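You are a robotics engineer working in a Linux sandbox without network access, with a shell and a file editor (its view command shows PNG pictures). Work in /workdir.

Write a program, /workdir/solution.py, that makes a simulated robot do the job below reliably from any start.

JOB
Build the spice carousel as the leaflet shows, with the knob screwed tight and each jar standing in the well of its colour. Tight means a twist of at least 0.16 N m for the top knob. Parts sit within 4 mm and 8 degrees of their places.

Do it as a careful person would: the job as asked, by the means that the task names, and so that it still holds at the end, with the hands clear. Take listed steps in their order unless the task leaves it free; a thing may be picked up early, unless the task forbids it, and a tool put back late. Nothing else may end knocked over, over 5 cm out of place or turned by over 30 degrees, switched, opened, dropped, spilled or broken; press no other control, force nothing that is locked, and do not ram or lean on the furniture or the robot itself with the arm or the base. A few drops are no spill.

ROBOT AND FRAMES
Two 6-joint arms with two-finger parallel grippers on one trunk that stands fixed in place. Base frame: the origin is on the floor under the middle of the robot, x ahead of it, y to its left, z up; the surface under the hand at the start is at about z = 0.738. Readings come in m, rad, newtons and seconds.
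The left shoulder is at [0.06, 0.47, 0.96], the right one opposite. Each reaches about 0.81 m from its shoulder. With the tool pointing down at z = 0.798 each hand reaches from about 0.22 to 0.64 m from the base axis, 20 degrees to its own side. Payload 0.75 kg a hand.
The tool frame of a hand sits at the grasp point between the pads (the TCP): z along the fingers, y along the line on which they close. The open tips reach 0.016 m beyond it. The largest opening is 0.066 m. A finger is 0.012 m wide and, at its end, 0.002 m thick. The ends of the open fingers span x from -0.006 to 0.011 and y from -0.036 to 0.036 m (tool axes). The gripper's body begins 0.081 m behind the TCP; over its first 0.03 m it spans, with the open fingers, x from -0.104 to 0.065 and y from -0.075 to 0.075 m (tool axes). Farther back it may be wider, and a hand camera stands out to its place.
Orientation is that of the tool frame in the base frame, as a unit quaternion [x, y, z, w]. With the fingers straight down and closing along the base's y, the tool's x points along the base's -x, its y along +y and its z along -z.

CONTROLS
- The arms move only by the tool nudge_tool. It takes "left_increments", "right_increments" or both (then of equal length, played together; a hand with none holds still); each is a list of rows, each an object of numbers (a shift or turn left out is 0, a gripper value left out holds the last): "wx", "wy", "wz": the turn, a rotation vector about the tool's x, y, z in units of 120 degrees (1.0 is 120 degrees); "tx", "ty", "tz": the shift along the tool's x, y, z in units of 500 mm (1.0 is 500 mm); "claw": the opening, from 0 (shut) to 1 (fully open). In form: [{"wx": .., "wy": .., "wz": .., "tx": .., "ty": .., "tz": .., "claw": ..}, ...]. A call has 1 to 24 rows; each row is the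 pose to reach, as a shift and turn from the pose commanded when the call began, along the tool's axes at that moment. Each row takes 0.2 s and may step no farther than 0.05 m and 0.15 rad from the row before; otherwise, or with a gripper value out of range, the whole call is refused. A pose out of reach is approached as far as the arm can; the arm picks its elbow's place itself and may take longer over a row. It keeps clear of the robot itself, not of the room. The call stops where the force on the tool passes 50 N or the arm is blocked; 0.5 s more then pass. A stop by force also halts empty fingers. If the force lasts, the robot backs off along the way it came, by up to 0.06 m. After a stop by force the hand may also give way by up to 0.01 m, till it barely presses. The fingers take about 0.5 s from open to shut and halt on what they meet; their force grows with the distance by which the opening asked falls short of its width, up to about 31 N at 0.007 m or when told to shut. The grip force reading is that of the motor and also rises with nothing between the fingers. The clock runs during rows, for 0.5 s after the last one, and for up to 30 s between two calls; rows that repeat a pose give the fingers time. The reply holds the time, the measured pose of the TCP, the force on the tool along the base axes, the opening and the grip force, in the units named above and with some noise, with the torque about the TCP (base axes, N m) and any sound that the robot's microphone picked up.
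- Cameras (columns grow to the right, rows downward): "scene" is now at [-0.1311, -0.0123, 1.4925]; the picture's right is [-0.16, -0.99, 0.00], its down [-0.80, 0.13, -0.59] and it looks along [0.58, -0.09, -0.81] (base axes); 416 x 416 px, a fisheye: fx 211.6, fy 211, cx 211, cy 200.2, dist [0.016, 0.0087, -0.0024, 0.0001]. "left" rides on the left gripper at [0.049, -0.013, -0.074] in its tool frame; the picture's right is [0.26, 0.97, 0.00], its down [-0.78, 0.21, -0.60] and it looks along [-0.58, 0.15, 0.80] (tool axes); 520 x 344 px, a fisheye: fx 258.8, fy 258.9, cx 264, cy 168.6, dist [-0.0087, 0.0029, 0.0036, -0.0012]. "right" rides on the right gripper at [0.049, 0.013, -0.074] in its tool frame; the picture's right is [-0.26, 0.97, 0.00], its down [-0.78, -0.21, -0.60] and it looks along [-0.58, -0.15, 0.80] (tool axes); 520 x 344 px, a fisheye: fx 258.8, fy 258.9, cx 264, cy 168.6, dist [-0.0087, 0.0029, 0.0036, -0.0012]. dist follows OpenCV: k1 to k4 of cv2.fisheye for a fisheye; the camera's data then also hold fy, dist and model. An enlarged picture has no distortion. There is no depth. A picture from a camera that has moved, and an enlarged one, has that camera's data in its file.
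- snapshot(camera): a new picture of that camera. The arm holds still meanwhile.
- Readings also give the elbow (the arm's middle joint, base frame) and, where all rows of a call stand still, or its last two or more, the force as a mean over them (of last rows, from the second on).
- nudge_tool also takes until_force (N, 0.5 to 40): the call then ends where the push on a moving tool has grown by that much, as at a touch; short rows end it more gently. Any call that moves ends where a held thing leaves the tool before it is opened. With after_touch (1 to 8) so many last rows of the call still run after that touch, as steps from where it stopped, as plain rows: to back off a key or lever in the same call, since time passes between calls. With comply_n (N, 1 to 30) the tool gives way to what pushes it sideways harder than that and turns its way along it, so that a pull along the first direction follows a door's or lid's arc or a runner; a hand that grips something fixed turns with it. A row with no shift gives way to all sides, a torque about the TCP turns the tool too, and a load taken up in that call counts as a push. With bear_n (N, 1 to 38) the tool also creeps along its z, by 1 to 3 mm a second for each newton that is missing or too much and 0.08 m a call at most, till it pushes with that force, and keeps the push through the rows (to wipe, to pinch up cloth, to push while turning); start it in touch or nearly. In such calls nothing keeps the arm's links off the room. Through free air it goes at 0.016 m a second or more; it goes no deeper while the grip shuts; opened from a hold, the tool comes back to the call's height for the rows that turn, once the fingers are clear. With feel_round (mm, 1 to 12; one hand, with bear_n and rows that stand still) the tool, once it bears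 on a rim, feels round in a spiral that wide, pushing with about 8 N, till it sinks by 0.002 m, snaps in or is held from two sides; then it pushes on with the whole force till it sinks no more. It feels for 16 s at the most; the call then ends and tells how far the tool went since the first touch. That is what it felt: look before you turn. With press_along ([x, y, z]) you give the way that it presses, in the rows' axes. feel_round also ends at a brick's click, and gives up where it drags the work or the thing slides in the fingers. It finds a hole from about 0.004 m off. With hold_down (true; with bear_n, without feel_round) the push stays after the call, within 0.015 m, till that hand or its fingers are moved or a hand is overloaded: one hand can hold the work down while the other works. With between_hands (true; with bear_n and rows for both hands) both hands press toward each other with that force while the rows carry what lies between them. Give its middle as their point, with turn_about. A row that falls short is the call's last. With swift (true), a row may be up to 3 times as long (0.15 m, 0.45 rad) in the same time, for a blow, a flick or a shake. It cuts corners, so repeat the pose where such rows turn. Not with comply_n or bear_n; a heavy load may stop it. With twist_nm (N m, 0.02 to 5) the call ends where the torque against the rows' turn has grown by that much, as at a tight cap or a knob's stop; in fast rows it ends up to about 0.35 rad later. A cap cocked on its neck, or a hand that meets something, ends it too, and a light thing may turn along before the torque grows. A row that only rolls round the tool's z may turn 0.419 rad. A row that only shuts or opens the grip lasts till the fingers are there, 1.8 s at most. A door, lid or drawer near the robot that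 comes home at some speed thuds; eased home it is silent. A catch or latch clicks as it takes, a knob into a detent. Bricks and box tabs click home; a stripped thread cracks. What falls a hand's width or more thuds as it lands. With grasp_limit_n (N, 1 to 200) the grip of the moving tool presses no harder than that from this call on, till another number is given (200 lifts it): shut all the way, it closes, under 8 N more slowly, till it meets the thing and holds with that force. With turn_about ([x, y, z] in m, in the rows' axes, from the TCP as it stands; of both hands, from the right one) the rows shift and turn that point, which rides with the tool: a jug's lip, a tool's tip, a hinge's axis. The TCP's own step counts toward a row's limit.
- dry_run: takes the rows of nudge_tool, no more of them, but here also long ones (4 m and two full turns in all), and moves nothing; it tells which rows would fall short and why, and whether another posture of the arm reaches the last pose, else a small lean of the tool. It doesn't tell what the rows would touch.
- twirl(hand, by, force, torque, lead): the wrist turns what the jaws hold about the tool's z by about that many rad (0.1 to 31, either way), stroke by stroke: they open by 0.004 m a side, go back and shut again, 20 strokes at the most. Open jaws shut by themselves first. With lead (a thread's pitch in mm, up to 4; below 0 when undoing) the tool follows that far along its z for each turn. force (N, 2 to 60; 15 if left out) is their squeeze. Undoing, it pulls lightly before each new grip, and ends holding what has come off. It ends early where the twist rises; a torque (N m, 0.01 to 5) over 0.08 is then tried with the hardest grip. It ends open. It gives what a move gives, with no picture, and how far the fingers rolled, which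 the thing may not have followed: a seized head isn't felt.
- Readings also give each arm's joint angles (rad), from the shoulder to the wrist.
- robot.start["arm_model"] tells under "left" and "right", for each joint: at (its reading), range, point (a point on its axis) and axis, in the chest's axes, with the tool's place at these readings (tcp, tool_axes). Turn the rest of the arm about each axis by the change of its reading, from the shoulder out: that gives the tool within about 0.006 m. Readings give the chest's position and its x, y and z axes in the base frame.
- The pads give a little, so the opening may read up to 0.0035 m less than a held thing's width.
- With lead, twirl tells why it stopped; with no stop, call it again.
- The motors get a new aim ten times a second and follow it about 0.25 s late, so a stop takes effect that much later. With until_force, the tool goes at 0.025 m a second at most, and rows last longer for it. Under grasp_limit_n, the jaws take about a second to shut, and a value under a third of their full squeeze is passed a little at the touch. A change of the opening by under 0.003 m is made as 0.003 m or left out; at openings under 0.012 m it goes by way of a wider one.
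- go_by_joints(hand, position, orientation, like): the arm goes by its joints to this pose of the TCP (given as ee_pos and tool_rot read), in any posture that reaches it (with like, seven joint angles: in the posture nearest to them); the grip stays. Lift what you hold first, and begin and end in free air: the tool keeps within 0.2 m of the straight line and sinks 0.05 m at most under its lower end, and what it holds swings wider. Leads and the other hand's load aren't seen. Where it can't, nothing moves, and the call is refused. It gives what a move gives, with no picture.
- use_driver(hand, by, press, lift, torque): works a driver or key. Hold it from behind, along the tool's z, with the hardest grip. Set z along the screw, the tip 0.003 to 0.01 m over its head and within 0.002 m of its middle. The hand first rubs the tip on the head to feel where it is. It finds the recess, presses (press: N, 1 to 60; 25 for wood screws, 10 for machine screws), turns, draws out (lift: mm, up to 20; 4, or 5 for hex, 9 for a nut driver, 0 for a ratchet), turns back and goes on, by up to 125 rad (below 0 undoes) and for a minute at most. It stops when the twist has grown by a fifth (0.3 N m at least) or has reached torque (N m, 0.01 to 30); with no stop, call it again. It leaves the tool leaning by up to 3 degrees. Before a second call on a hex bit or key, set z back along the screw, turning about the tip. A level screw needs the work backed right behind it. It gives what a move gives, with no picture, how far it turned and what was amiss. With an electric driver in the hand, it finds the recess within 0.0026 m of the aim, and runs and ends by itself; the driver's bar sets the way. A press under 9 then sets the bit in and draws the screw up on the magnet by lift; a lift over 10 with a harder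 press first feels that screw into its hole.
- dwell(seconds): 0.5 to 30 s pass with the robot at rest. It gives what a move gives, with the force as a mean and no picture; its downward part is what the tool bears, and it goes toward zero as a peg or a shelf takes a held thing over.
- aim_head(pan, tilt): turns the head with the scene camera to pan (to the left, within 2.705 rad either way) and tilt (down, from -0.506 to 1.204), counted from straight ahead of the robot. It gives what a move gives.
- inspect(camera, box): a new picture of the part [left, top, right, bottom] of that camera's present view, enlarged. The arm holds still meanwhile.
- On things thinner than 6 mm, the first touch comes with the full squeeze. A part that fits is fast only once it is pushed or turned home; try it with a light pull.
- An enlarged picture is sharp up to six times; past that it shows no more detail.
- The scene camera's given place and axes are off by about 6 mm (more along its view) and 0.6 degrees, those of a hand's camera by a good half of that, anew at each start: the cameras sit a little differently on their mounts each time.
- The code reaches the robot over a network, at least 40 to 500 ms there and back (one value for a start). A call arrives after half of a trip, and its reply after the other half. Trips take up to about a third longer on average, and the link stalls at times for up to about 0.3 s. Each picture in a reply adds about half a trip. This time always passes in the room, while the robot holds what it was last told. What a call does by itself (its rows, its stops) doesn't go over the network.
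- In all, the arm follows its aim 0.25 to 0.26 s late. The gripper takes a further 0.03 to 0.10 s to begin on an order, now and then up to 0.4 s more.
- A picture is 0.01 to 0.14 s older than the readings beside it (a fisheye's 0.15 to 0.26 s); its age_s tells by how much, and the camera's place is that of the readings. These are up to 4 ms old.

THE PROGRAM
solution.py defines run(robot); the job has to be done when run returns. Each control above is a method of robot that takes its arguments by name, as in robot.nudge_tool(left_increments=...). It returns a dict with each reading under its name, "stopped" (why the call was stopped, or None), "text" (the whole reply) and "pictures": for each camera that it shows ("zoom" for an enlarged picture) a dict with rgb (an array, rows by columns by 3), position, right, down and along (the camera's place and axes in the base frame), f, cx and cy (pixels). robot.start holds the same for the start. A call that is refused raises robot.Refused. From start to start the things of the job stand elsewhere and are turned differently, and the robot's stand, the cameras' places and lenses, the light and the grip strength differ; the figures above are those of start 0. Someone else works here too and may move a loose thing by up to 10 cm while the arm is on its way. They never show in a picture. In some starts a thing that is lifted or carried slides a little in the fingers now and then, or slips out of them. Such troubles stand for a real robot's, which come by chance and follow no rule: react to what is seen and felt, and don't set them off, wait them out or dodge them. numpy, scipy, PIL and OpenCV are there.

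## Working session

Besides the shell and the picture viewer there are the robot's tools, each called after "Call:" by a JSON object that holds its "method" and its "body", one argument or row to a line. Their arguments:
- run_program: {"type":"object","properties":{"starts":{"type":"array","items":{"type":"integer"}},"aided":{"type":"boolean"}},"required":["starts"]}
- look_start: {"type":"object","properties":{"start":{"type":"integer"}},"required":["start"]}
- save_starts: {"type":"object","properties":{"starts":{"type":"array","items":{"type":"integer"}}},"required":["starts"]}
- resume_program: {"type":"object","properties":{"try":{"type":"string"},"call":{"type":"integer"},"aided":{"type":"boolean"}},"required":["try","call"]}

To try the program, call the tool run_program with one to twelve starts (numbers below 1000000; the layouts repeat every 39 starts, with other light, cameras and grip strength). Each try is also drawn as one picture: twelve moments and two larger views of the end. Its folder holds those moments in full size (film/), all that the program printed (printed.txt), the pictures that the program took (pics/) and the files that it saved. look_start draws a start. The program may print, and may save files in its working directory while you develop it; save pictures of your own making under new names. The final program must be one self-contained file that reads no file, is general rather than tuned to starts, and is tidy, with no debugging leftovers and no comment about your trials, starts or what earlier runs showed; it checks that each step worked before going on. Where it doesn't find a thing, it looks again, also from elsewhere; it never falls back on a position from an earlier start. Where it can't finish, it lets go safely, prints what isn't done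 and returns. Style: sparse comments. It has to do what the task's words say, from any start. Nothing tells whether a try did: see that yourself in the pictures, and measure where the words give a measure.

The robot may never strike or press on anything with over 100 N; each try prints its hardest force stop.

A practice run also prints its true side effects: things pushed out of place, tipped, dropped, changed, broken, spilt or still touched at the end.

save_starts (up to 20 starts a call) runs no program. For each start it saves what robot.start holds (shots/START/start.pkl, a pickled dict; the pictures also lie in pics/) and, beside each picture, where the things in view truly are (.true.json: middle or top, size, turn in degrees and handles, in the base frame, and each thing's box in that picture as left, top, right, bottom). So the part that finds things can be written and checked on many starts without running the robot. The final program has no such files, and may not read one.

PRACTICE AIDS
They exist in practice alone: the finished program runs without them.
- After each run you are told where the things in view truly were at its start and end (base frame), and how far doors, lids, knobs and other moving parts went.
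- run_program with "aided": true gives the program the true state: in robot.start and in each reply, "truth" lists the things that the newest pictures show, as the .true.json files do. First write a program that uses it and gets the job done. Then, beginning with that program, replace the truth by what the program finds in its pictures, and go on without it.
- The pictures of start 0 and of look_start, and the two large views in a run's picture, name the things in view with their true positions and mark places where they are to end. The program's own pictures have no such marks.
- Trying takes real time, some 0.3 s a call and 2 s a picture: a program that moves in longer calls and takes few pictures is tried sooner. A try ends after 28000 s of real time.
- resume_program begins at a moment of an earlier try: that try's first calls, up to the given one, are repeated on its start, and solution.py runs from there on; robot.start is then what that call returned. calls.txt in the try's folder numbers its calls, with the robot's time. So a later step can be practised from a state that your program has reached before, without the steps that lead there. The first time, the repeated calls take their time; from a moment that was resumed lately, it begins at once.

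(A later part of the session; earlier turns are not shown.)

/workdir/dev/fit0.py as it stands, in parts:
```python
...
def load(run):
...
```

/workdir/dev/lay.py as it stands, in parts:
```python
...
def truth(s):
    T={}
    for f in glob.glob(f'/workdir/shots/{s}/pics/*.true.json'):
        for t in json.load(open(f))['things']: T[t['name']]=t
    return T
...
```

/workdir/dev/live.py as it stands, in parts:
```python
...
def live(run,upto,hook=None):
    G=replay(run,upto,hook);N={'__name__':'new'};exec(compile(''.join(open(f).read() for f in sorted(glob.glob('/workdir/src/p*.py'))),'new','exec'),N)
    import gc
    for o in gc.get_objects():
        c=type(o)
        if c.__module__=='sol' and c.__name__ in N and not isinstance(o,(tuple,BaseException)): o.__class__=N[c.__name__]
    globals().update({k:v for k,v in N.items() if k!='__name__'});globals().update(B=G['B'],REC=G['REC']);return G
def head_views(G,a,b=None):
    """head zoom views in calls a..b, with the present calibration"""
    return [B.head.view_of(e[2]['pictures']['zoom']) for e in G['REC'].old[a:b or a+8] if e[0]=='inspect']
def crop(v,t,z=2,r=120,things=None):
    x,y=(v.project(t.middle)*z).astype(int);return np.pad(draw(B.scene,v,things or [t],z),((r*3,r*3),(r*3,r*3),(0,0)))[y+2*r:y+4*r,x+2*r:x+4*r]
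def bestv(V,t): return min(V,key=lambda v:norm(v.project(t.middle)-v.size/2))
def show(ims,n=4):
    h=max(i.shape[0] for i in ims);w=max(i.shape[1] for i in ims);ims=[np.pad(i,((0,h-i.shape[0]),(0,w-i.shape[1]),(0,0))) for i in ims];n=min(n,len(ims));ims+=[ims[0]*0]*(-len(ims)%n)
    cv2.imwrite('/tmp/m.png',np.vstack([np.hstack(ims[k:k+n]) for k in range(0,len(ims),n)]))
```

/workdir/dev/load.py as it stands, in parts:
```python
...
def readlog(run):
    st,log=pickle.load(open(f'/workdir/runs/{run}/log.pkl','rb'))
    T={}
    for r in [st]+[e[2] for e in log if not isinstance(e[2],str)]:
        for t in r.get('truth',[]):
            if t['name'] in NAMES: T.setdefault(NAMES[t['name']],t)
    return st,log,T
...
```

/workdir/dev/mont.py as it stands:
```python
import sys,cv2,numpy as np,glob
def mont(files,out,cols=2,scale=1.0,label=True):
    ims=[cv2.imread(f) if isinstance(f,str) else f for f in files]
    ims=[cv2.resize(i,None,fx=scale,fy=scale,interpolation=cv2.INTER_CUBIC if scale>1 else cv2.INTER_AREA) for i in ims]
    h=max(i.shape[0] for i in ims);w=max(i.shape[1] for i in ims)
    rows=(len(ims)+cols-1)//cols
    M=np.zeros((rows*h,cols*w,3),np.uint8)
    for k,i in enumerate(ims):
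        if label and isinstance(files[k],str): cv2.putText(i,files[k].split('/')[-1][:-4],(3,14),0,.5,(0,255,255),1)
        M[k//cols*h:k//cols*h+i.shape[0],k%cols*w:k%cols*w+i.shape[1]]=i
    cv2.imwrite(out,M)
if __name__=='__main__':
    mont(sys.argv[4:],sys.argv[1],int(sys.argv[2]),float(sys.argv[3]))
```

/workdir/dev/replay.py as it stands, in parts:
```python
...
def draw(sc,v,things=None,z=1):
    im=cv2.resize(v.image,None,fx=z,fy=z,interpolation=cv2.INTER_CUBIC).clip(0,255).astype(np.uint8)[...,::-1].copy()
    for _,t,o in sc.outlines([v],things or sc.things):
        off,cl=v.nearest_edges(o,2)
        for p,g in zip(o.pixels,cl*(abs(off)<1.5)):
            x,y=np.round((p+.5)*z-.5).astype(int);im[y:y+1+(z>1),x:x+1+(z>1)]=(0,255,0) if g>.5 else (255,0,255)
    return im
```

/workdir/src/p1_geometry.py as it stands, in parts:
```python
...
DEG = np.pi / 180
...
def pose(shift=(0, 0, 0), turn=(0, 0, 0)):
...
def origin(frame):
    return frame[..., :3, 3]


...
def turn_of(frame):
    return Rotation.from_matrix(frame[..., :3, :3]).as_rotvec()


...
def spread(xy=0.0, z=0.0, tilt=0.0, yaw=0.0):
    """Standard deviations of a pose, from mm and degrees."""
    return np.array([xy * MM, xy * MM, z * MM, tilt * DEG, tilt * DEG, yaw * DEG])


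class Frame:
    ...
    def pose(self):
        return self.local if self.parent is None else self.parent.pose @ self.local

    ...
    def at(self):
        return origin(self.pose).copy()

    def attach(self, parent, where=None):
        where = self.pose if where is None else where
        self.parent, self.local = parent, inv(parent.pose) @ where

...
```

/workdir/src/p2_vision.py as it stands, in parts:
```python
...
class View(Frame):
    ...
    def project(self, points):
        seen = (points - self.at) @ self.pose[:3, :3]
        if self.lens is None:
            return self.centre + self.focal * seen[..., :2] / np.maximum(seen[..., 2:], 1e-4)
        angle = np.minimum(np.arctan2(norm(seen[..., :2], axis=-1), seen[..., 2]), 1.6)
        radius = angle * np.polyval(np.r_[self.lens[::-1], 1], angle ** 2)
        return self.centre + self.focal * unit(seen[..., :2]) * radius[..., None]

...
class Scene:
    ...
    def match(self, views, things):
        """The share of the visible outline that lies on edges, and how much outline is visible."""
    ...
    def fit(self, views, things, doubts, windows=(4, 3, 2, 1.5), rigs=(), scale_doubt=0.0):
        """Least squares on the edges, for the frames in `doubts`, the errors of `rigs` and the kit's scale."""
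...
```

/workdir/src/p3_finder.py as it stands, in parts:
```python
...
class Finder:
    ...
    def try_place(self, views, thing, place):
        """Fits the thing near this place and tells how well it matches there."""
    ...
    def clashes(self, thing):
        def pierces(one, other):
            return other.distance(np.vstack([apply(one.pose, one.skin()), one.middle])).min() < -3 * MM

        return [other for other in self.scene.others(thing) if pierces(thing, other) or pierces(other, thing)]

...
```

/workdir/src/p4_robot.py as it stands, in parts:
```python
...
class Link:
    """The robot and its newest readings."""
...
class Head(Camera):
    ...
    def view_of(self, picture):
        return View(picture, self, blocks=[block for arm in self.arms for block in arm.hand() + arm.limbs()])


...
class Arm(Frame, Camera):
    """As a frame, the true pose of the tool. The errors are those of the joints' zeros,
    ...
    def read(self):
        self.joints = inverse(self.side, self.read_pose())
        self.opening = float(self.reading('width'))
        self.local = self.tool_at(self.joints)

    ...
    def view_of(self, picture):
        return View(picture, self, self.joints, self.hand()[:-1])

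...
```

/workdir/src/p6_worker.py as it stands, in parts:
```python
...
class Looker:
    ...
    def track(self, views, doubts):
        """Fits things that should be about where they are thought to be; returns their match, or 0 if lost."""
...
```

```bash
cd /workdir && cat dev/tr.sh; cat dev/pics.py; cat dev/replay.py; W=200 dev/tr.sh 037_start2 | head -40; cat /tmp/t16_a.txt | cut -c1-260
```

```text
#!/bin/bash
# tr.sh run [from] [to]
awk -v a=${2:-0} -v b=${3:-99999} '$1>=a && $1<=b' /workdir/runs/$1*/trace.txt | grep -v 'track s ok' | sed 's/large tray/LT/g;s/small tray/ST/g;s/ tilt 0.0//g;s/ yaw -\?0.0//g;s/ jar//g' | cut -c1-${W:-150}
# pics.py run call... : the first picture at or after each call
import pickle,sys,glob,numpy as np,cv2
ims=[]
for a in sys.argv[1:]:
    if '_' in a: s,l=pickle.load(open(glob.glob(f'/workdir/runs/{a}/log.pkl')[0],'rb'));continue
    i=next(i for i in range(int(a)-1,len(l)) if l[i][0] in('snapshot','inspect'));im=list(l[i][2]['pictures'].values())[0]['rgb'][...,::-1]
    if im.shape[1]==416 and l[i][0]=='snapshot': im=im[70:290,70:346]
    im=cv2.resize(im,None,fx=560/im.shape[1],fy=560/im.shape[1],interpolation=cv2.INTER_CUBIC);cv2.putText(im,str(i+1),(5,20),0,.6,(0,255,255),2);ims.append(im)
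n=min(3,len(ims));h=max(i.shape[0] for i in ims);ims=[np.pad(i,((0,h-i.shape[0]),(0,0),(0,0))) for i in ims];ims+=[ims[0]*0]*(-len(ims)%n)
cv2.imwrite('/tmp/m.png',np.vstack([np.hstack(ims[k:k+n]) for k in range(0,len(ims),n)]))
# replay a run offline up to a call; exec this, then B=replay(run,upto)
import pickle,sys,numpy as np
sys.path.insert(0,'/workdir/dev')
from mont import mont
class _Stop(BaseException): pass
def replay(run,upto=10**6,hook=None):
    import os
    src=open(f'/workdir/runs/{run}/solution.py').read();G={'__name__':'sol'};os.chdir('/tmp');exec(compile(src,'sol','exec'),G)
    old=pickle.load(open(f'/workdir/runs/{run}/log.pkl','rb'))
    class R:
        class Refused(Exception): pass
        def __getattr__(s,n):
            def f(**k): raise _Stop()
            return f
    G['REC']=G['_Rec'](R(),old,upto);G['HOOK']=hook
    try: G['_run'](G['REC'])
    except _Stop: pass
    except Exception as e: print(repr(e))
    os.chdir('/workdir')
    return G
import cv2
def draw(sc,v,things=None,z=1):
    im=cv2.resize(v.image,None,fx=z,fy=z,interpolation=cv2.INTER_CUBIC).clip(0,255).astype(np.uint8)[...,::-1].copy()
    for _,t,o in sc.outlines([v],things or sc.things):
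        off,cl=v.nearest_edges(o,2)
        for p,g in zip(o.pixels,cl*(abs(off)<1.5)):
            x,y=np.round((p+.5)*z-.5).astype(int);im[y:y+1+(z>1),x:x+1+(z>1)]=(0,255,0) if g>.5 else (255,0,255)
    return im
0 first_survey
167  review foo 0.90/10.5 lar 0.76/7.2 col 0.95/11.9 sma 0.75/8.0 kno 0.65/9.5 red 0.88/2.9 yel 0.97/9.0 gre 0.91/6.6 blu 0.90/11.7 whi 0.91/6.0 ora 0.93/11.1 pur 0.87/11.6 bla 0.90/5.1 pin 0.83/11.8
167  MISSING bearing
167  survey
178   review foo 0.94/2.3 lar 0.77/2.1 col 0.96/4.0 sma 0.75/2.0 kno 0.85/1.8 red 0.97/1.0 yel 0.96/1.8 gre 0.97/2.0 blu 0.91/3.3 whi 0.92/2.0 ora 0.96/2.0 pur 0.89/2.9 bla 0.89/1.0 pin 0.87/3.4
178   MISSING bearing
232 place_foot
232  clear_away white
232   grip white right lean 14 at [0.328, -0.025, 0.739] cost 0.1
243    track r ok m 0.94 sh 1.0 ; white [-0.2 1.4 0.] h 0.0 |T [0.6 1.3 -1.1] 0
244    settle 1 [0.3 0. 0.3]
246    track r ok m 0.90 sh 1.0 ; white [0.2 -0.1 0.] h 0.0 |T [0.9 1.2 -1.1] 0
248    settle 2 [-0.2 1.1 -0.5]
249    settle 1 [-0.8 -0.3 -0.7]
250    shut 0.0384 33.2
253   track r ok m 0.94 sh 0.9 ; white [-0.6 0.8 0.7] tilt 0.7 h 20.0 |T [1. 2.2 -1.1] 1
253   set_down white right lean 14 at [0.338, -0.092, 0.739] cost 0.1
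260    track r ok m 0.93 sh 0.9 ; white [-0.1 0.3 -0.] tilt 1.2 h 23.4 |T [0.7 2.3 -0.7] 0
262    slide [-1.2 -0.9 -1.5] F [0.9 1.4 2.8] h 1.4 |T [1.3 2.1 -0.6] 1
267    track r ok m 0.96 sh 1.0 ; white [0.7 -1.2 -0.] h -0.0 |T [1.1 1.7 -1.1] 0
267  clear_away black
267   grip black left lean 0 at [0.334, 0.112, 0.739] cost 0.1
272    track s LOST m 0.01 sh 1.0 ; bearing [0. 0. 0.] h 0.0 |T [-246.9 -762.9 -1.3] 0
272    TROUBLE the bearing is not where it was thought to be
272 recover
274  slide [0.5 0.1 -0.4] F [0.5 -0.5 -4.9]
274  survey
284   review foo 0.94/2.3 lar 0.78/2.1 col 0.97/4.0 sma 0.75/2.0 kno 0.85/1.8 red 0.97/1.0 yel 0.97/1.8 gre 0.97/2.0 blu 0.90/3.3 whi 0.94/1.1 ora 0.96/2.0 pur 0.90/2.9 bla 0.92/1.0 pin 0.87/3.4
284   MISSING bearing
336 place_foot
336  clear_away black
336   grip black left lean -14 at [0.334, 0.112, 0.739] cost 0.3
341    track s LOST m 0.05 sh 1.0 ; bearing [0. 0. 0.] h 0.0 |T [-303. -768.1 -1.3] 0
341    TROUBLE the bearing is not where it was thought to be
341 recover
343  slide [0.9 0.3 2.8] F [-6. 7.8 -1.9]
343  survey
354   review foo 0.94/2.3 lar 0.77/2.1 col 0.96/4.0 sma 0.76/2.0 kno 0.85/1.8 red 0.97/1.0 yel 0.96/1.8 gre 0.97/2.0 blu 0.92/3.3 whi 0.94/1.1 ora 0.97/2.0 pur 0.90/2.9 bla 0.91/1.0 pin 0.87/3.4
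354   MISSING bearing
405 place_foot
0 FAIL 10 [ 0.35 -0.06] colr27 <DROP [ 0.43 -0.14]> <there is no way to move the column>
4 FAIL 17 [ 0.36 -0.03] blal27 <DROP [0.43 0.08]> <there is no way to move the black jar>
5 FAIL 2 [0.44 0.1 ] purr14 <DROP [0.51 0.04]> <there is no way to move the purple jar>
7 FAIL 13 [ 0.39 -0.06] orar14 <DROP [ 0.45 -0.16]> <there is no way to move the orange jar>
8 FAIL 0 [ 0.56 -0.02] <there is no way to move the knob>
17 FAIL 8 [0.36 0.04] grel14 <DROP [0.41 0.17]> <there is no way to move the green jar>
27 FAIL 13 [ 0.35 -0.03] smar14 <there is no way to move the knob>
32 FAIL 8 [ 0.34 -0.03] grel14 <DROP [0.37 0.14]> <there is no way to move the green jar>
34 FAIL 15 [0.35 0.03] <DROP [ 0.54 -0.09]> <there is no way to move the purple jar>
36 FAIL 9 [ 0.35 -0.03] grer27 <DROP [0.32 0.08]> <there is no way to move the green jar>
44 ok 21 [0.35 0.03] <the right arm finds no free way>
46 ok 20 [ 0.39 -0.06] grer27 <DROP [0.34 0.1 ]> pinl27 <the left arm finds no free way>
49 FAIL 14 [0.39 0.05] orar38 <DROP [ 0.48 -0.06]> <there is no way to move the orange jar>
51 FAIL 16 [0.35 0.03] orar14 <DROP [ 0.48 -0.04]> <there is no way to move the orange jar>
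66 FAIL 17 [ 0.35 -0.03] <DROP [ 0.63 -0.04]> oral27 <there is no way to move the purple jar>
67 FAIL 11 [ 0.33 -0.02] coll27 <DROP [0.39 0.06]> <there is no way to move the column>
73 FAIL 9 [0.35 0.03] whir27 <DROP [ 0.34 -0.22]> <there is no way to move the white jar>
74 FAIL 12 [ 0.31 -0.01] smar14 <the place of the knob is out of reach>
75 FAIL 15 [ 0.35 -0.04] <DROP [ 0.33 -0.23]> <there is no way to move the purple jar>
76 FAIL 14 [ 0.36 -0.04] orar38 <DROP [ 0.6  -0.02]> <there is no way to move the orange jar>
takes 16.076923076923077 21
```

```bash
cd /workdir && cat > /tmp/a.py <<'E'
exec(open('/workdir/dev/live.py').read())
V=[]
G=live('037_start2',178)
sc=B.scene;b=sc.parts['bearing'];V=head_views(G,168,180)
b.attach(sc.table,pose([.609,.106,sc.table.at[2]]))
print(sc.match(V,[b]),[sc.match([v],[b]) for v in V])
v=bestv(V,b);ims=[crop(v,b,3,150,sc.things)]
print(B.finder.try_place(V,b,b.pose),b.at,[o.name for o in B.finder.clashes(b)],sc.leaflet.at)
ims.append(crop(v,b,3,150,[sc.foot]))
show(ims)
E
python3 /tmp/a.py 2>&1 | tail -4
```

```text
(np.float64(0.4043738835113467), np.float64(0.8801431127012522)) [(0.0, 0.0), (np.float64(0.46823534976684833), np.float64(0.4186046511627907)), (0.0, 0.0), (0.0, 0.0), (0.0, 0.0), (np.float64(0.35647778381972045), np.float64(0.46153846153846156)), (0.0, 0.0), (0.0, 0.0)]
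0.0 [0.61 0.11 0.74] ['knob'] [0.67 0.09 0.74]
```

View /tmp/m.png

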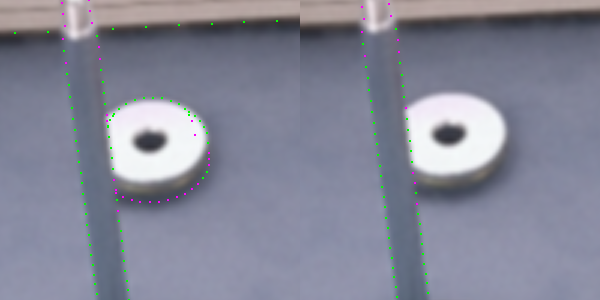

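```bash
cd /workdir && ls runs/*/log.pkl | wc -l; ls dev; cat > /tmp/a.py <<'E'
exec(open('/workdir/dev/load.py').read())
ims=[]
runs={}
for f in sorted(glob.glob('/workdir/runs/*/log.pkl')):
    r=f.split('/')[-2]
    if int(r[:3])>=18: runs[r[4:]]=r
print(list(runs.values()))
for r in runs.values():
    st,log,T=readlog(r)
    if 'knob' not in T or 'bearing' not in T: continue
    class R: start=st
    link=Link(R);arms=[Arm(link,'left'),Arm(link,'right')];h=Head(link,arms)
    V=[h.view_of(e[2]['pictures']['zoom']) for e in log[:22] if e[0]=='inspect'][:8]
    if not V: continue
    col=[]
    for n in('knob','bearing'):
        c=np.array(T[n]['centre']);v=min(V,key=lambda v:norm(v.project(c)-v.size/2));x,y=v.project(c).astype(int)
        col.append(cv2.resize(np.pad(v.image,((40,40),(40,40),(0,0)))[y:y+80,x:x+80].astype(np.uint8)[...,::-1],(110,110)))
    ims.append(np.vstack(col))
ims+=[ims[0]*0]*(-len(ims)%10)
cv2.imwrite('/tmp/m.png',np.vstack([np.hstack(ims[k:k+10]) for k in range(0,len(ims),10)]))
E
python3 /tmp/a.py 2>&1 | tail -4
```

```text
56
a.txt
b.txt
build.sh
cal1.pkl
close.pkl
col.pkl
e1.py
ed.py
fit0.py
kin0.py
lay.py
lay1.png
lay2.png
lib0.py
live.py
load.py
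m.png
m2.png
mont.py
moves.py
pics.py
rb.sh
replay.py
resume.py
shape.py
snap.py
states
stop1.py
stopn.py
sum.py
t1.py
t10.py
t11.py
t12.py
t13.py
t14.py
t15.py
t16.py
t2.py
t3.py
t4.py
t5.py
t6.py
t7.py
t8.py
t9.py
tr.sh
trace.py
tw.py
tx.py
wrap.py
x1.py
x2.py
x3.py
x4.py
x5.py
['034_start1', '035_start0', '037_start2', '037_start3', '036_start4', '036_start5', '037_start6', '036_start7', '037_start10', '037_start8', '037_start9']
```

View /tmp/m.png

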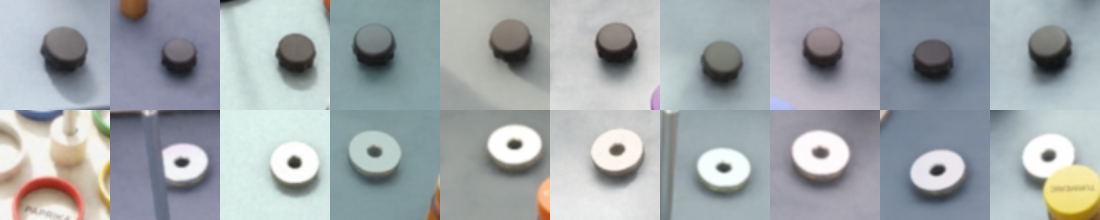

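```bash
cd /workdir && grep -n 'TROUBLE\|FOUND\|MISSING\|SOUND' runs/037_start10/trace.txt | cut -c1-200 | head -8; n=$(grep -m1 'TROUBLE\|SOUND' runs/037_start10/trace.txt | cut -d' ' -f1); W=170 dev/tr.sh 037_start10 $((n-45)) $((n+14))
```

```text
72:169  MISSING black jar
89:180   FOUND black jar [0.18 0.65 0.76] lying |T [-449.6 602.1 -10.5] 0
141:266    SOUND heard: thud, thud
143:269    TROUBLE the column is not where it was thought to be
162:281   MISSING column
187:366    TROUBLE the column is not where it was thought to be
206:378   MISSING column
313:544   TROUBLE the column is not where it was thought to be
221    settle 1 [-0.1 -0.1 1.]
222    settle 1 [0.4 0.4 0.7]
223    shut 0.0402 25.0
226   track r ok m 0.96 sh 0.9 ; blue [-0.1 -0.6 -0.3] tilt 0.8 h 24.1 |T [-2.3 -1.5 2.4] 1
226   set_down blue right lean 14 at [0.29, -0.128, 0.74] cost 0.2
232    track r ok m 0.96 sh 0.9 ; blue [-0.1 -0.2 0.2] tilt 1.2 h 26.1 |T [-1.6 -1.1 2.4] 1
234    slide [-1. 0.1 -0.5] F [-0.4 1.1 1.8] h 0.5 |T [-1.9 -1. 1.8] 1
239    track r ok m 0.98 sh 1.0 ; blue [-0.4 0. -0.] h -0.0 |T [-2.1 -0.7 2.3] 0
239  clear_away column
239   grip column left lean 0 at [0.35, 0.111, 0.74] cost 0.1
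248    track l ok m 0.97 sh 1.0 ; column [0.1 -0.5 0.] h 0.0 |T [-2.4 1.2 2.5] 0
249    settle 1 [1.1 0.6 0.9]
251    track l ok m 0.98 sh 1.0 ; column [0.1 0. 0.] h 0.0 |T [-2.3 1.2 2.5] 0
252    settle 1 [-0.4 -0.4 -0.]
253    settle 1 [-0.9 0.3 0.]
254    shut 0.0263 25.5
257   track l ok m 0.93 sh 0.9 ; column [-0.1 -0.4 0.6] tilt 1.0 h 25.0 |T [-1.8 1.4 2.6] 1
257   set_down column left lean 0 at [0.23, 0.112, 0.74] cost 0.3
262    track l ok m 0.92 sh 0.9 ; column [-0.3 0.2 0.1] tilt 1.0 h 27.0 |T [-2.6 0.9 2.5] 1
264    slide [0.4 0.1 0.2] F [1.3 -0.8 3.9] h -0.2 |T [-2.4 1.9 2.3] 1
266    SOUND heard: thud, thud
269    track l LOST m 0.02 sh 1.0 ; column [0. 0. 0.] h 0.0 |T [94.4 -28.2 711.5] 90
269    TROUBLE the column is not where it was thought to be
269 recover
271  slide [0.3 -0. -0.3] F [0. -1.2 -5.1]
271  survey
```

```bash
cd /workdir && W=170 dev/tr.sh 037_start8 0 400 | grep -v 'settle\|slide' | tail -42
```

```text
251  survey
262   review foo 0.96/2.4 lar 0.76/2.5 col 0.99/1.5 sma 0.79/2.5 kno 0.92/3.5 red 0.98/2.2 yel 0.97/1.4 gre 0.95/2.2 blu 0.94/1.4 whi 0.96/3.5 ora 0.97/2.0 pur 0.92/2.0 b
262   FOUND bearing [0.53 -0.06 0.74] |T [-1.4 5.4 -3.7] 0
262 bring bearing
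262  grip bearing left lean 49 at [0.534, -0.061, 0.743] cost 1.2
272   track l ok m 0.86 sh 1.0 ; bearing [-2.8 -1.5 0.] h 0.0 |T [-3.8 3.7 -3.7] 0
275   track l ok m 0.71 sh 1.0 ; bearing [-1.6 1.9 0.] h 0.0 |T [-5.4 5.6 -3.7] 0
279   shut 0.0381 33.1
282  track l ok m 0.76 sh 0.8 ; bearing [1. -3.1 -0.6] tilt 0.7 h 18.7 |T [-2.8 3.9 -4.] 0
282  insert bearing left lean 49 at [0.371, 0.05, 0.762] cost 2.1
287   track l ok m 0.81 sh 0.8 ; bearing [0.3 -0.1 -0.2] tilt 0.4 h 216.3 |T [-0.9 1.8 -1.4] 0
287   track l ok m 0.71 sh 0.1 ; foot [1.9 -1.9 0.] h 0.0 |T [-0.1 2. -3.9] 0
294  work_down left bearing
302   track l ok m 0.74 sh 0.7 ; bearing [0.5 0.1 0.] tilt 0.5 h 143.3 |T [-1.5 1.2 -1.5] 1
310   track l ok m 0.69 sh 0.7 ; bearing [1.2 0.5 0.1] tilt 0.4 h 75.3 |T [-1.4 0.8 -2.4] 0
318   track l ok m 0.71 sh 0.7 ; bearing [-0.1 -0.2 0.] tilt 0.7 h 21.2 |T [-2.1 -0.6 -2.5] 0
321   track l ok m 0.75 sh 0.6 ; bearing [0.7 0.1 0.1] tilt 0.7 h 21.0 |T [-1.5 0.2 -2.7] 1
324   track l ok m 0.72 sh 0.7 ; bearing [-0.4 -0.4 0.] tilt 0.2 h 21.0 |T [-2.4 -0.8 -2.7] 1
331  track l+s ok m 0.64 sh 1.8 ; foot [1.6 -0. 0.] h 0.0 |T [-1.1 -0.1 -3.9] 0 ; bearing [1.6 -0. -0.6] h 21.3 |T [-0.1 -0.1 -2.4] 1
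331 bring LT
331  grip LT left lean 49 at [0.623, 0.391, 0.743] cost 0.7
339   track l ok m 0.58 sh 0.7 ; LT [-2. -2.9 0.] h 0.0 |T [-6.4 2.5 -3.3] 0
342   track l LOST m 0.40 sh 0.7 ; LT [0. 0. 0.] h 0.0 |T [-6.4 2.5 -3.3] 0
342   TROUBLE the LT is not where it was thought to be
342 recover
344  survey
355   review foo 0.89/4.3 bea 0.70/2.0 lar 0.76/2.5 col 0.99/1.5 sma 0.79/2.5 kno 0.93/3.5 red 0.98/2.2 yel 0.97/1.4 gre 0.95/2.2 blu 0.94/1.4 whi 0.96/3.5 ora 0.97/2.0 p
355 bring LT
355  grip LT left lean 56 at [0.623, 0.391, 0.743] cost 0.9
363   track l ok m 0.56 sh 0.7 ; LT [-2.5 -4.1 0.] yaw -0.2 h 0.0 |T [-6.9 1.3 -3.3] 0
366   track l LOST m 0.42 sh 0.6 ; LT [0. 0. 0.] h 0.0 |T [-6.9 1.3 -3.3] 0
366   TROUBLE the LT is not where it was thought to be
366 recover
368  survey
379   review foo 0.89/4.3 bea 0.71/2.0 lar 0.76/2.5 col 0.99/1.5 sma 0.79/2.5 kno 0.92/3.5 red 0.97/2.2 yel 0.97/1.4 gre 0.95/2.2 blu 0.95/1.4 whi 0.97/3.5 ora 0.97/2.0 p
379 bring LT
379  grip LT left lean 49 at [0.623, 0.391, 0.743] cost 1.1
387   track l ok m 0.65 sh 0.7 ; LT [-1.4 -2.6 0.] yaw -0.1 h 0.0 |T [-5.8 2.8 -3.3] 0
390   track l LOST m 0.41 sh 0.7 ; LT [0. 0. 0.] h 0.0 |T [-5.8 2.8 -3.3] 0
390   TROUBLE the LT is not where it was thought to be
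390 recover
392  survey
```

```bash
cd /workdir && cat > /tmp/a.py <<'E'
exec(open('/workdir/dev/live.py').read())
ims=[]
def hook(s,views,d):
    if len(G0[0].log) if 0 else len(s.link.robot.log) in(275,339,342,287): ims.append(draw(s.scene,views[0]))
G=live('037_start8',343,hook)
sc=B.scene;print(sc.foot.scale,REC.truth['carousel foot']['size'][2]/.2179,sc.table.at,REC.truth['carousel foot']['foot_top_z'],REC.truth['large carousel tray'])
for a in B.arms:print((a.error/(a.error_doubt+1e-9)).round(1))
print(B.head.error/B.head.error_doubt)
show(ims,3)
E
python3 /tmp/a.py 2>&1 | tail -4
```

```text
0.9424466104588651 0.9407985314364387 [-0.    0.    0.74] [0.746, 0.952] {'name': 'large carousel tray', 'centre': [0.627, 0.386, 0.762], 'size': [0.159, 0.159, 0.032], 'yaw': 4.0, 'tilt': 0, 'foot_top_z': [0.746, 0.778]}
[ 0.3  0.5 -0.7 -1.2  0.7 -0.4 -0.   0.5  1.2 -0.2  0.7 -0.   0.1 -0.3 -0.   1.6 -0.1  0.7  0.2 -0.1 -0.2]
[ 0.4  0.   0.  -0.1 -0.1  0.7  0.  -0.1  0.2  0.  -0.1  0.   0.3  0.4 -0.5  1.  -0.5 -0.9  0.9 -0.4 -0.3]
[ 0.03 -0.02 -1.13 -0.22 -0.47  0.68]
```

View /tmp/m.png

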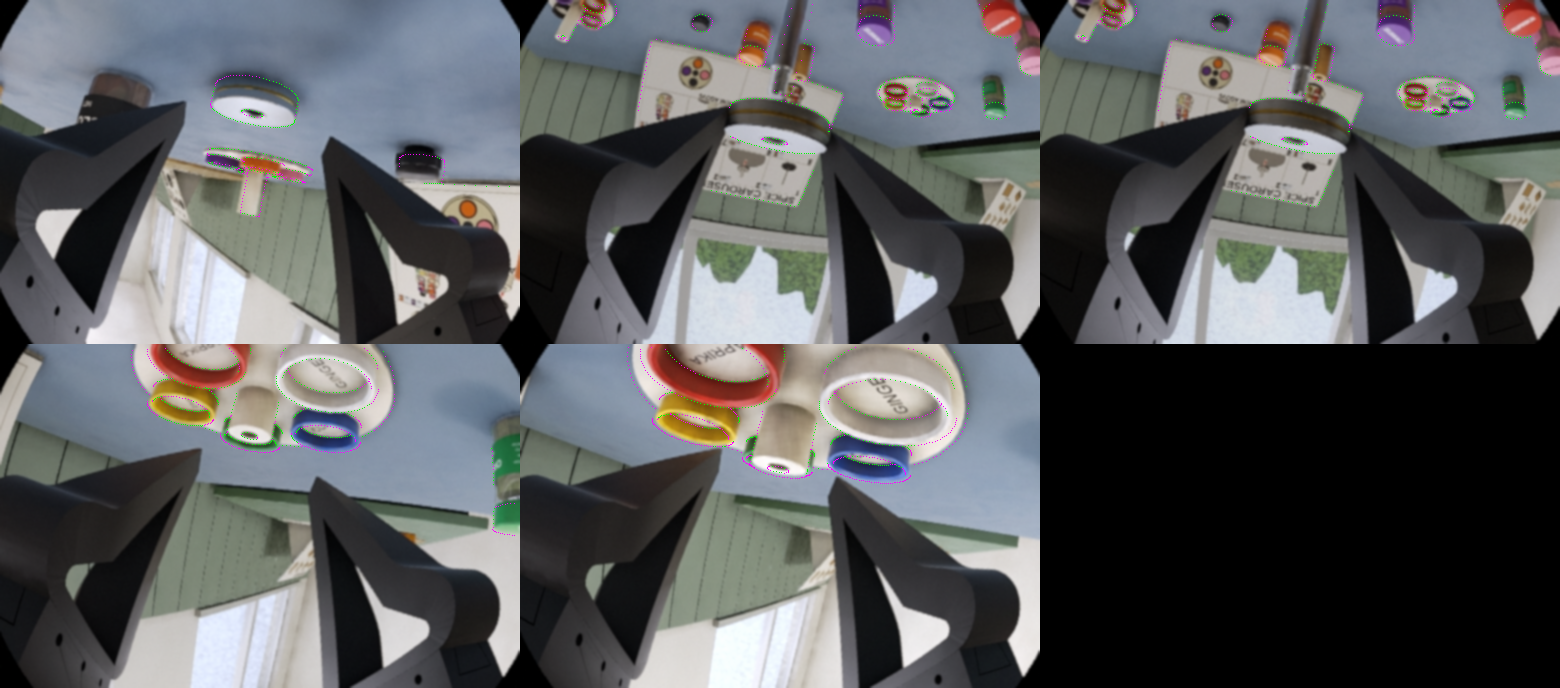

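```bash
cd /workdir && W=170 dev/tr.sh 037_start8 0 255 | grep -v 'settle\|slide'; cat > /tmp/a.py <<'E'
exec(open('/workdir/dev/live.py').read())
VV=[]
def hook(s,views,d):
    if len(s.link.robot.log) in(342,): VV.append(views[0])
G=live('037_start8',343,hook)
import gc
sc=B.scene;t=sc.parts['large tray'];p=t.local
for d in (spread(3,yaw=4),spread(3,2,yaw=4),spread(3,2,1,yaw=4),spread(3,0,1,yaw=4)):
    t.local=p;print(round(B.track(VV,{t:d}),2),(t.at-origin(sc.table.pose@p))*1e3,turn_of(t.local@inv(p))/DEG,(t.middle-REC.truth['large carousel tray']['centre'])*1e3)
E
python3 /tmp/a.py 2>&1 | tail -4
```

```text
0 first_survey
17  track s LOST m 0.53 sh 1.0 ; purple [0. 0. 0.] h 0.0 |T [-1.4 -1.7 -5.1] 0
17  TROUBLE the purple is not where it was thought to be
17 first_survey
152  review foo 0.91/11.2 bea 0.79/11.3 lar 0.76/9.4 col 0.89/7.7 sma 0.78/8.2 kno 0.91/11.6 red 0.96/10.4 yel 0.95/8.6 gre 0.92/7.4 blu 0.89/6.2 whi 0.95/10.9 ora 0.90/9
152 place_foot
152  clear_away black
152   grip black right lean 14 at [0.363, 0.005, 0.743] cost 0.1
160    track r ok m 0.96 sh 1.0 ; black [-0.1 0.7 0.] h 0.0 |T [-1.3 4.8 -3.5] 0
163    track r ok m 0.95 sh 1.0 ; black [0.3 0.3 0.] h 0.0 |T [-1. 5. -3.5] 0
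166    shut 0.0384 32.9
169   track r ok m 0.90 sh 0.9 ; black [-0.8 -1.2 0.9] tilt 1.0 h 22.2 |T [-1.4 3.9 -3.3] 0
169   set_down black right lean 14 at [0.47, -0.104, 0.743] cost 0.1
175    track r ok m 0.92 sh 0.9 ; black [-0. -0.3 0.1] tilt 1.3 h 25.6 |T [-0.4 5.2 -2.9] 0
182    track r ok m 0.97 sh 1.0 ; black [0.7 0.3 0.] h 0.0 |T [0. 5.5 -3.5] 0
182  grip foot right lean 49 at [0.497, 0.046, 0.743] cost 0.7
189   track r ok m 0.76 sh 0.8 ; foot [3.5 0.9 0.] h 0.0 |T [1.8 5.8 -3.9] 0
193   track r ok m 0.74 sh 0.7 ; foot [0.3 0.3 0.] h 0.0 |T [2. 6.1 -3.9] 0
202   shut 0.009 32.8
228  track r ok m 0.80 sh 0.7 ; foot [0. 1.3 -0.] h -0.0 |T [1.6 5.2 -3.9] 0
228 bring bearing
228  grip bearing left lean 49 at [0.536, 0.264, 0.743] cost 0.8
237   track l ok m 0.74 sh 1.0 ; bearing [-3. 5.2 0.] h -0.0 |T [-6. 10.8 -3.7] 0
240   track l ok m 0.67 sh 1.0 ; bearing [-1.2 3.1 0.] h -0.0 |T [-7.2 13.9 -3.7] 0
247   shut 0.0374 33.0
248  TROUBLE the left arm stopped: stopped in row 2 (left hand): the held thing left the tool; the commanded pose is now the measured one
248 recover
251  survey
0.0 [0. 0. 0.] [ 0. -0. -0.] [-6.45  2.49 -3.34]
0.8 [ 1.24  2.77 -2.15] [ 0.    0.   -0.04] [-5.21  5.27 -5.5 ]
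0.81 [ 1.25  2.74 -2.12] [0.12 0.08 0.06] [-5.17  5.2  -5.47]
0.0 [0. 0. 0.] [ 0. -0. -0.] [-6.45  2.49 -3.34]
```

```bash
cd /workdir && n=$(grep -m1 'TROUBLE\|SOUND' runs/037_start6/trace.txt | cut -d' ' -f1); W=190 dev/tr.sh 037_start6 $((n-25)) $((n+95)) | grep -v 'settle\|review'; grep -h 'TROUBLE\|FOUND\|MISSING\|SOUND\|LOST' runs/037_start{3,9}/trace.txt | cut -c1-150; cat > /tmp/a.py <<'E'
exec(open('/workdir/dev/live.py').read())
G=live('037_start10',181)
sc=B.scene;b=sc.jars['black'];V=head_views(G,170,181)
ims=[crop(bestv(V,b),b,3,150,sc.things)]
b.attach(sc.table,pose([.659,.029,sc.table.at[2]]))
print(sc.match(V,[b]))
v=bestv(V,b);ims+=[crop(v,b,3,150,sc.things)]
print(B.finder.try_place(V,b,b.pose),b.at,[o.name for o in B.finder.clashes(b)],sc.leaflet.at*1000,sc.match(V,[sc.leaflet]))
ims.append(draw(sc,B.head.wide))
show(ims)
E
python3 /tmp/a.py 2>&1 | tail -4
```

```text
198  track r ok m 0.78 sh 0.7 ; foot [-0.6 1.2 0.] h 0.0 |T [-5.2 1.4 0.6] 0
198 bring bearing
198  grip bearing left lean 49 at [0.416, 0.171, 0.738] cost 0.8
206   track l ok m 0.79 sh 1.0 ; bearing [0.8 -1.1 0.] h 0.0 |T [-4.8 1. 1.1] 0
209   track l ok m 0.82 sh 1.0 ; bearing [0.1 0.9 0.] h 0.0 |T [-4.7 2. 1.1] 0
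212   shut 0.042 32.7
215  track l ok m 0.82 sh 0.8 ; bearing [0.1 0.1 0.7] tilt 0.4 h 24.9 |T [-4.1 2.9 1.] 0
215  insert bearing left lean 49 at [0.353, -0.034, 0.759] cost 1.9
216   TROUBLE the left arm stopped: stopped in row 5 (left hand): the held thing left the tool; the commanded pose is now the measured one
216 recover
219  slide [0.8 -0.2 2.4] F [1.2 -1.1 -5.9]
219  survey
230   FOUND bearing [0.42 0.17 0.74] |T [-5. 3.3 1.1] 0
230 bring bearing
230  grip bearing left lean 49 at [0.421, 0.171, 0.738] cost 1.1
237   track l ok m 0.83 sh 1.0 ; bearing [-0. -0.5 0.] h 0.0 |T [-5. 2.8 1.1] 0
240   track l ok m 0.77 sh 1.0 ; bearing [0.4 -0.3 0.] h 0.0 |T [-4.7 2.6 1.1] 0
243   shut 0.0431 32.8
246  track l ok m 0.86 sh 0.8 ; bearing [0.2 -0.5 -0.2] tilt 0.3 h 24.4 |T [-5.2 2.1 0.5] 0
246  insert bearing left lean 49 at [0.354, -0.032, 0.759] cost 2.2
250   track l ok m 0.73 sh 0.9 ; bearing [-2.8 -9.7 1.1] tilt 7.2 h 238.8 |T [-6.3 -8.5 0.8] 0
250   track l ok m 0.93 sh 0.1 ; foot [0.4 -0.2 -0.] h -0.0 |T [-3.6 2.3 0.6] 0
259   slide [0.6 2.1 -9.1] F [-0.7 2.7 8.4] h 228.7 |T [-6.2 -8.9 1.8] 8
262   track l ok m 0.72 sh 0.9 ; bearing [-0.2 2.2 -1.9] tilt 5.9 h 239.3 |T [-7. -6.9 0.4] 7
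262   track l ok m 0.82 sh 0.1 ; foot [-0.3 -0.2 0.] h -0.0 |T [-3.8 2.1 0.6] 0
271   slide [-1.5 0.7 -7.6] F [2.5 0.3 7.7] h 227.1 |T [-6.3 -6.6 1.2] 13
274   track l ok m 0.70 sh 0.9 ; bearing [-1.2 -1.2 0.1] tilt 1.1 h 241.8 |T [-7.9 -7.6 0.9] 13
274   track l ok m 0.77 sh 0.1 ; foot [-0.3 -0.6 0.] h -0.0 |T [-4.1 1.5 0.6] 0
277   slide [-1. 0.9 -7.7] F [0.6 1.3 8.] h 227.3 |T [-8. -8.3 1.4] 15
280   track l ok m 0.66 sh 1.0 ; bearing [1.9 2. -0.8] tilt 1.2 h 241.5 |T [-6.4 -6.2 0.6] 14
280   track l ok m 0.67 sh 1.0 ; - [0.7 1.1 -0.] tilt 117.2 h 251.5 ; bearing [-0.1 1. 0.] tilt 0.8 h 241.5 |T [-6.5 -5.2 0.6] 14
280   track l ok m 0.73 sh 0.1 ; foot [-0.2 0.1 0.] h -0.0 |T [-4.3 1.6 0.6] 0
283   slide [0.4 2.3 -6.9] F [0.2 1.8 6.4] h 226.4 |T [-6. -5.9 0.5] 15
286   track l ok m 0.67 sh 1.0 ; bearing [0. 0.1 0.] tilt 0.1 h 241.3 |T [-6.2 -5.2 0.4] 14
286   track l ok m 0.68 sh 0.1 ; foot [-0.2 -0.6 0.] h -0.0 |T [-4.5 1. 0.6] 0
292   slide [-1.2 1.5 -6.7] F [1.7 -1.7 5.7] h 226.3 |T [-5.6 -5.9 0.4] 15
295   track l ok m 0.69 sh 1.0 ; bearing [0.1 0.5 -0.1] tilt 0.2 h 242.3 |T [-6.4 -5.6 0.4] 15
295   track l ok m 0.69 sh 0.1 ; foot [0.3 -0. -0.] h -0.0 |T [-4.3 1. 0.6] 0
298   slide [2.8 3.7 -2.8] F [0.6 -1.1 3.1] h 222.3 |T [-5.9 -5.6 0.4] 15
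298  work_down left bearing
299   slide [-0.2 1.8 -7.6] F [-1. 4.3 8.4] h 212.0 |T [-5.7 -5.5 1.1] 14
301   slide [1.5 2.1 -6.8] F [8.2 -7.6 4.7] 4.0 h 208.6 |T [-6.4 -4.8 0.7] 13
303   slide [-1.9 -0.4 -0.4] F [7.8 -6.6 6.9] 8.0 h 205.6 |T [-6. -5.3 0.7] 8
305   slide [-3.1 -1.9 2.3] F [9.7 -8.4 8.5] 12.0 h 200.3 |T [-5.7 -5.8 0.4] 5
307   slide [-3.5 -2.1 3.4] F [9.5 -8.9 13.6] 16.0 h 191.6 |T [-5.4 -5.6 -0.3] 5
309   slide [-3.6 -2.3 1.8] F [9.1 -9.3 15.4] 17.0 h 181.0 |T [-5.2 -5.4 0.1] 5
311   track l ok m 0.63 sh 0.9 ; bearing [0. 1.7 -0.1] tilt 1.9 h 180.9 |T [-5.1 -3.5 0.] 5
311   track l ok m 0.69 sh 0.9 ; - [0.3 0.6 0.2] tilt 115.7 h 191.1 ; bearing [0.4 0.4 0.3] tilt 3.0 h 181.2 |T [-4.7 -3. 0.3] 5
141    track l LOST m 0.00 sh 1.0 ; bearing [0. 0. 0.] yaw -0.0 tilt 0.0 h 0.0 |T [-51.7 -16.4 0.7] 0
141    TROUBLE the bearing is not where it was thought to be
154   FOUND bearing [0.4 0. 0.74] |T [-0.8 -1. 0.7] 0
351   track l LOST m 0.00 sh 0.0 ; foot [0. 0. 0.] yaw 0.0 tilt 0.0 h -0.0 |T [-0.6 -1.8 0.5] 0
628   track r LOST m 0.00 sh 0.0 ; foot [0. 0. 0.] yaw 0.0 tilt 0.0 h -0.0 |T [-0.2 -1.7 0.5] 0 ; large tray [0. 0. 0.] yaw -0.0 tilt 0.0 h 27.9 |T [-
112  track s LOST m 0.06 sh 0.9 ; small tray [0. 0. 0.] yaw 0.0 tilt 0.0 h 0.0 |T [73.6 15.6 3.7] 0
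112  TROUBLE the small tray is not where it was thought to be
228  FOUND knob [0.34 0.22 0.75] |T [-2.4 0.6 2.5] 0
436   track l LOST m 0.00 sh 0.0 ; foot [0. 0. 0.] yaw -0.0 tilt 0.0 h -0.0 |T [-3. 0.3 2.] 0
719   track r LOST m 0.00 sh 0.0 ; foot [0. 0. 0.] yaw -0.0 tilt 0.0 h -0.0 |T [-2.6 0. 2.] 0 ; large tray [0. 0. 0.] yaw -0.0 tilt 0.0 h 30.6 |T [-3.
(np.float64(0.7005036279156258), np.float64(1.7857142857142858))
0.8896779774278074 [0.66 0.03 0.74] [] [ 704.14 -116.74  740.05] (np.float64(0.9929686788922772), np.float64(0.8142857142857143))
```

View /tmp/m.png

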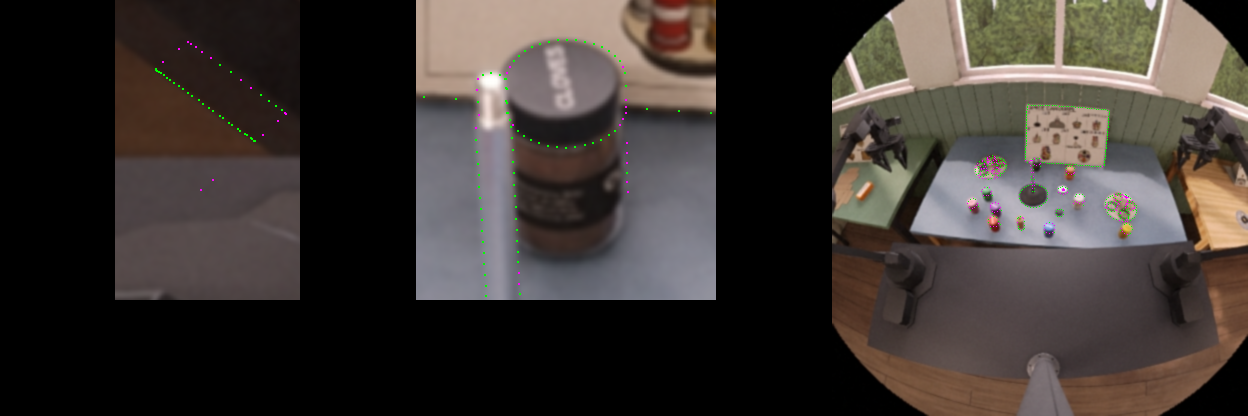

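```bash
cd /workdir && cat > /tmp/a.py <<'E'
exec(open('/workdir/dev/live.py').read())
ims=[];L={}
def hook(s,views,d):
    n=len(s.link.robot.log);b=s.scene.parts['bearing']
    if n in(246,250) and b in d: ims.append(draw(s.scene,views[0],[b],4)[300:750,700:1500]);L[n]=(b.local,views)
G=live('037_start6',250,hook)
sc=B.scene;b=sc.parts['bearing'];b.local=L[246][0];V=L[250][1]
print(sc.match(V,[b]));d={b:spread(1.5,1,1)}
sc.fit(V,[b],d,(3,2,1.5));print(sc.match(V,[b]),origin(inv(L[246][0])@b.local)*1e3);ims.append(draw(sc,V[0],[b],4)[300:750,700:1500])
b.local=L[246][0];sc.fit(V,[b],d,(6,4,2));sc.fit(V,[b],d,(3,2,1.5));print(sc.match(V,[b]),origin(inv(L[246][0])@b.local)*1e3);ims.append(draw(sc,V[0],[b],4)[300:750,700:1500])
show(ims,2)
E
python3 /tmp/a.py 2>&1 | tail -3
```

```text
(np.float64(0.6433663635802733), np.float64(0.8417721518987342))
(np.float64(0.6668978516218107), np.float64(0.8544303797468354)) [0.25 0.36 0.28]
(np.float64(0.6678605397525142), np.float64(0.8544303797468354)) [0.28 0.52 0.32]
```

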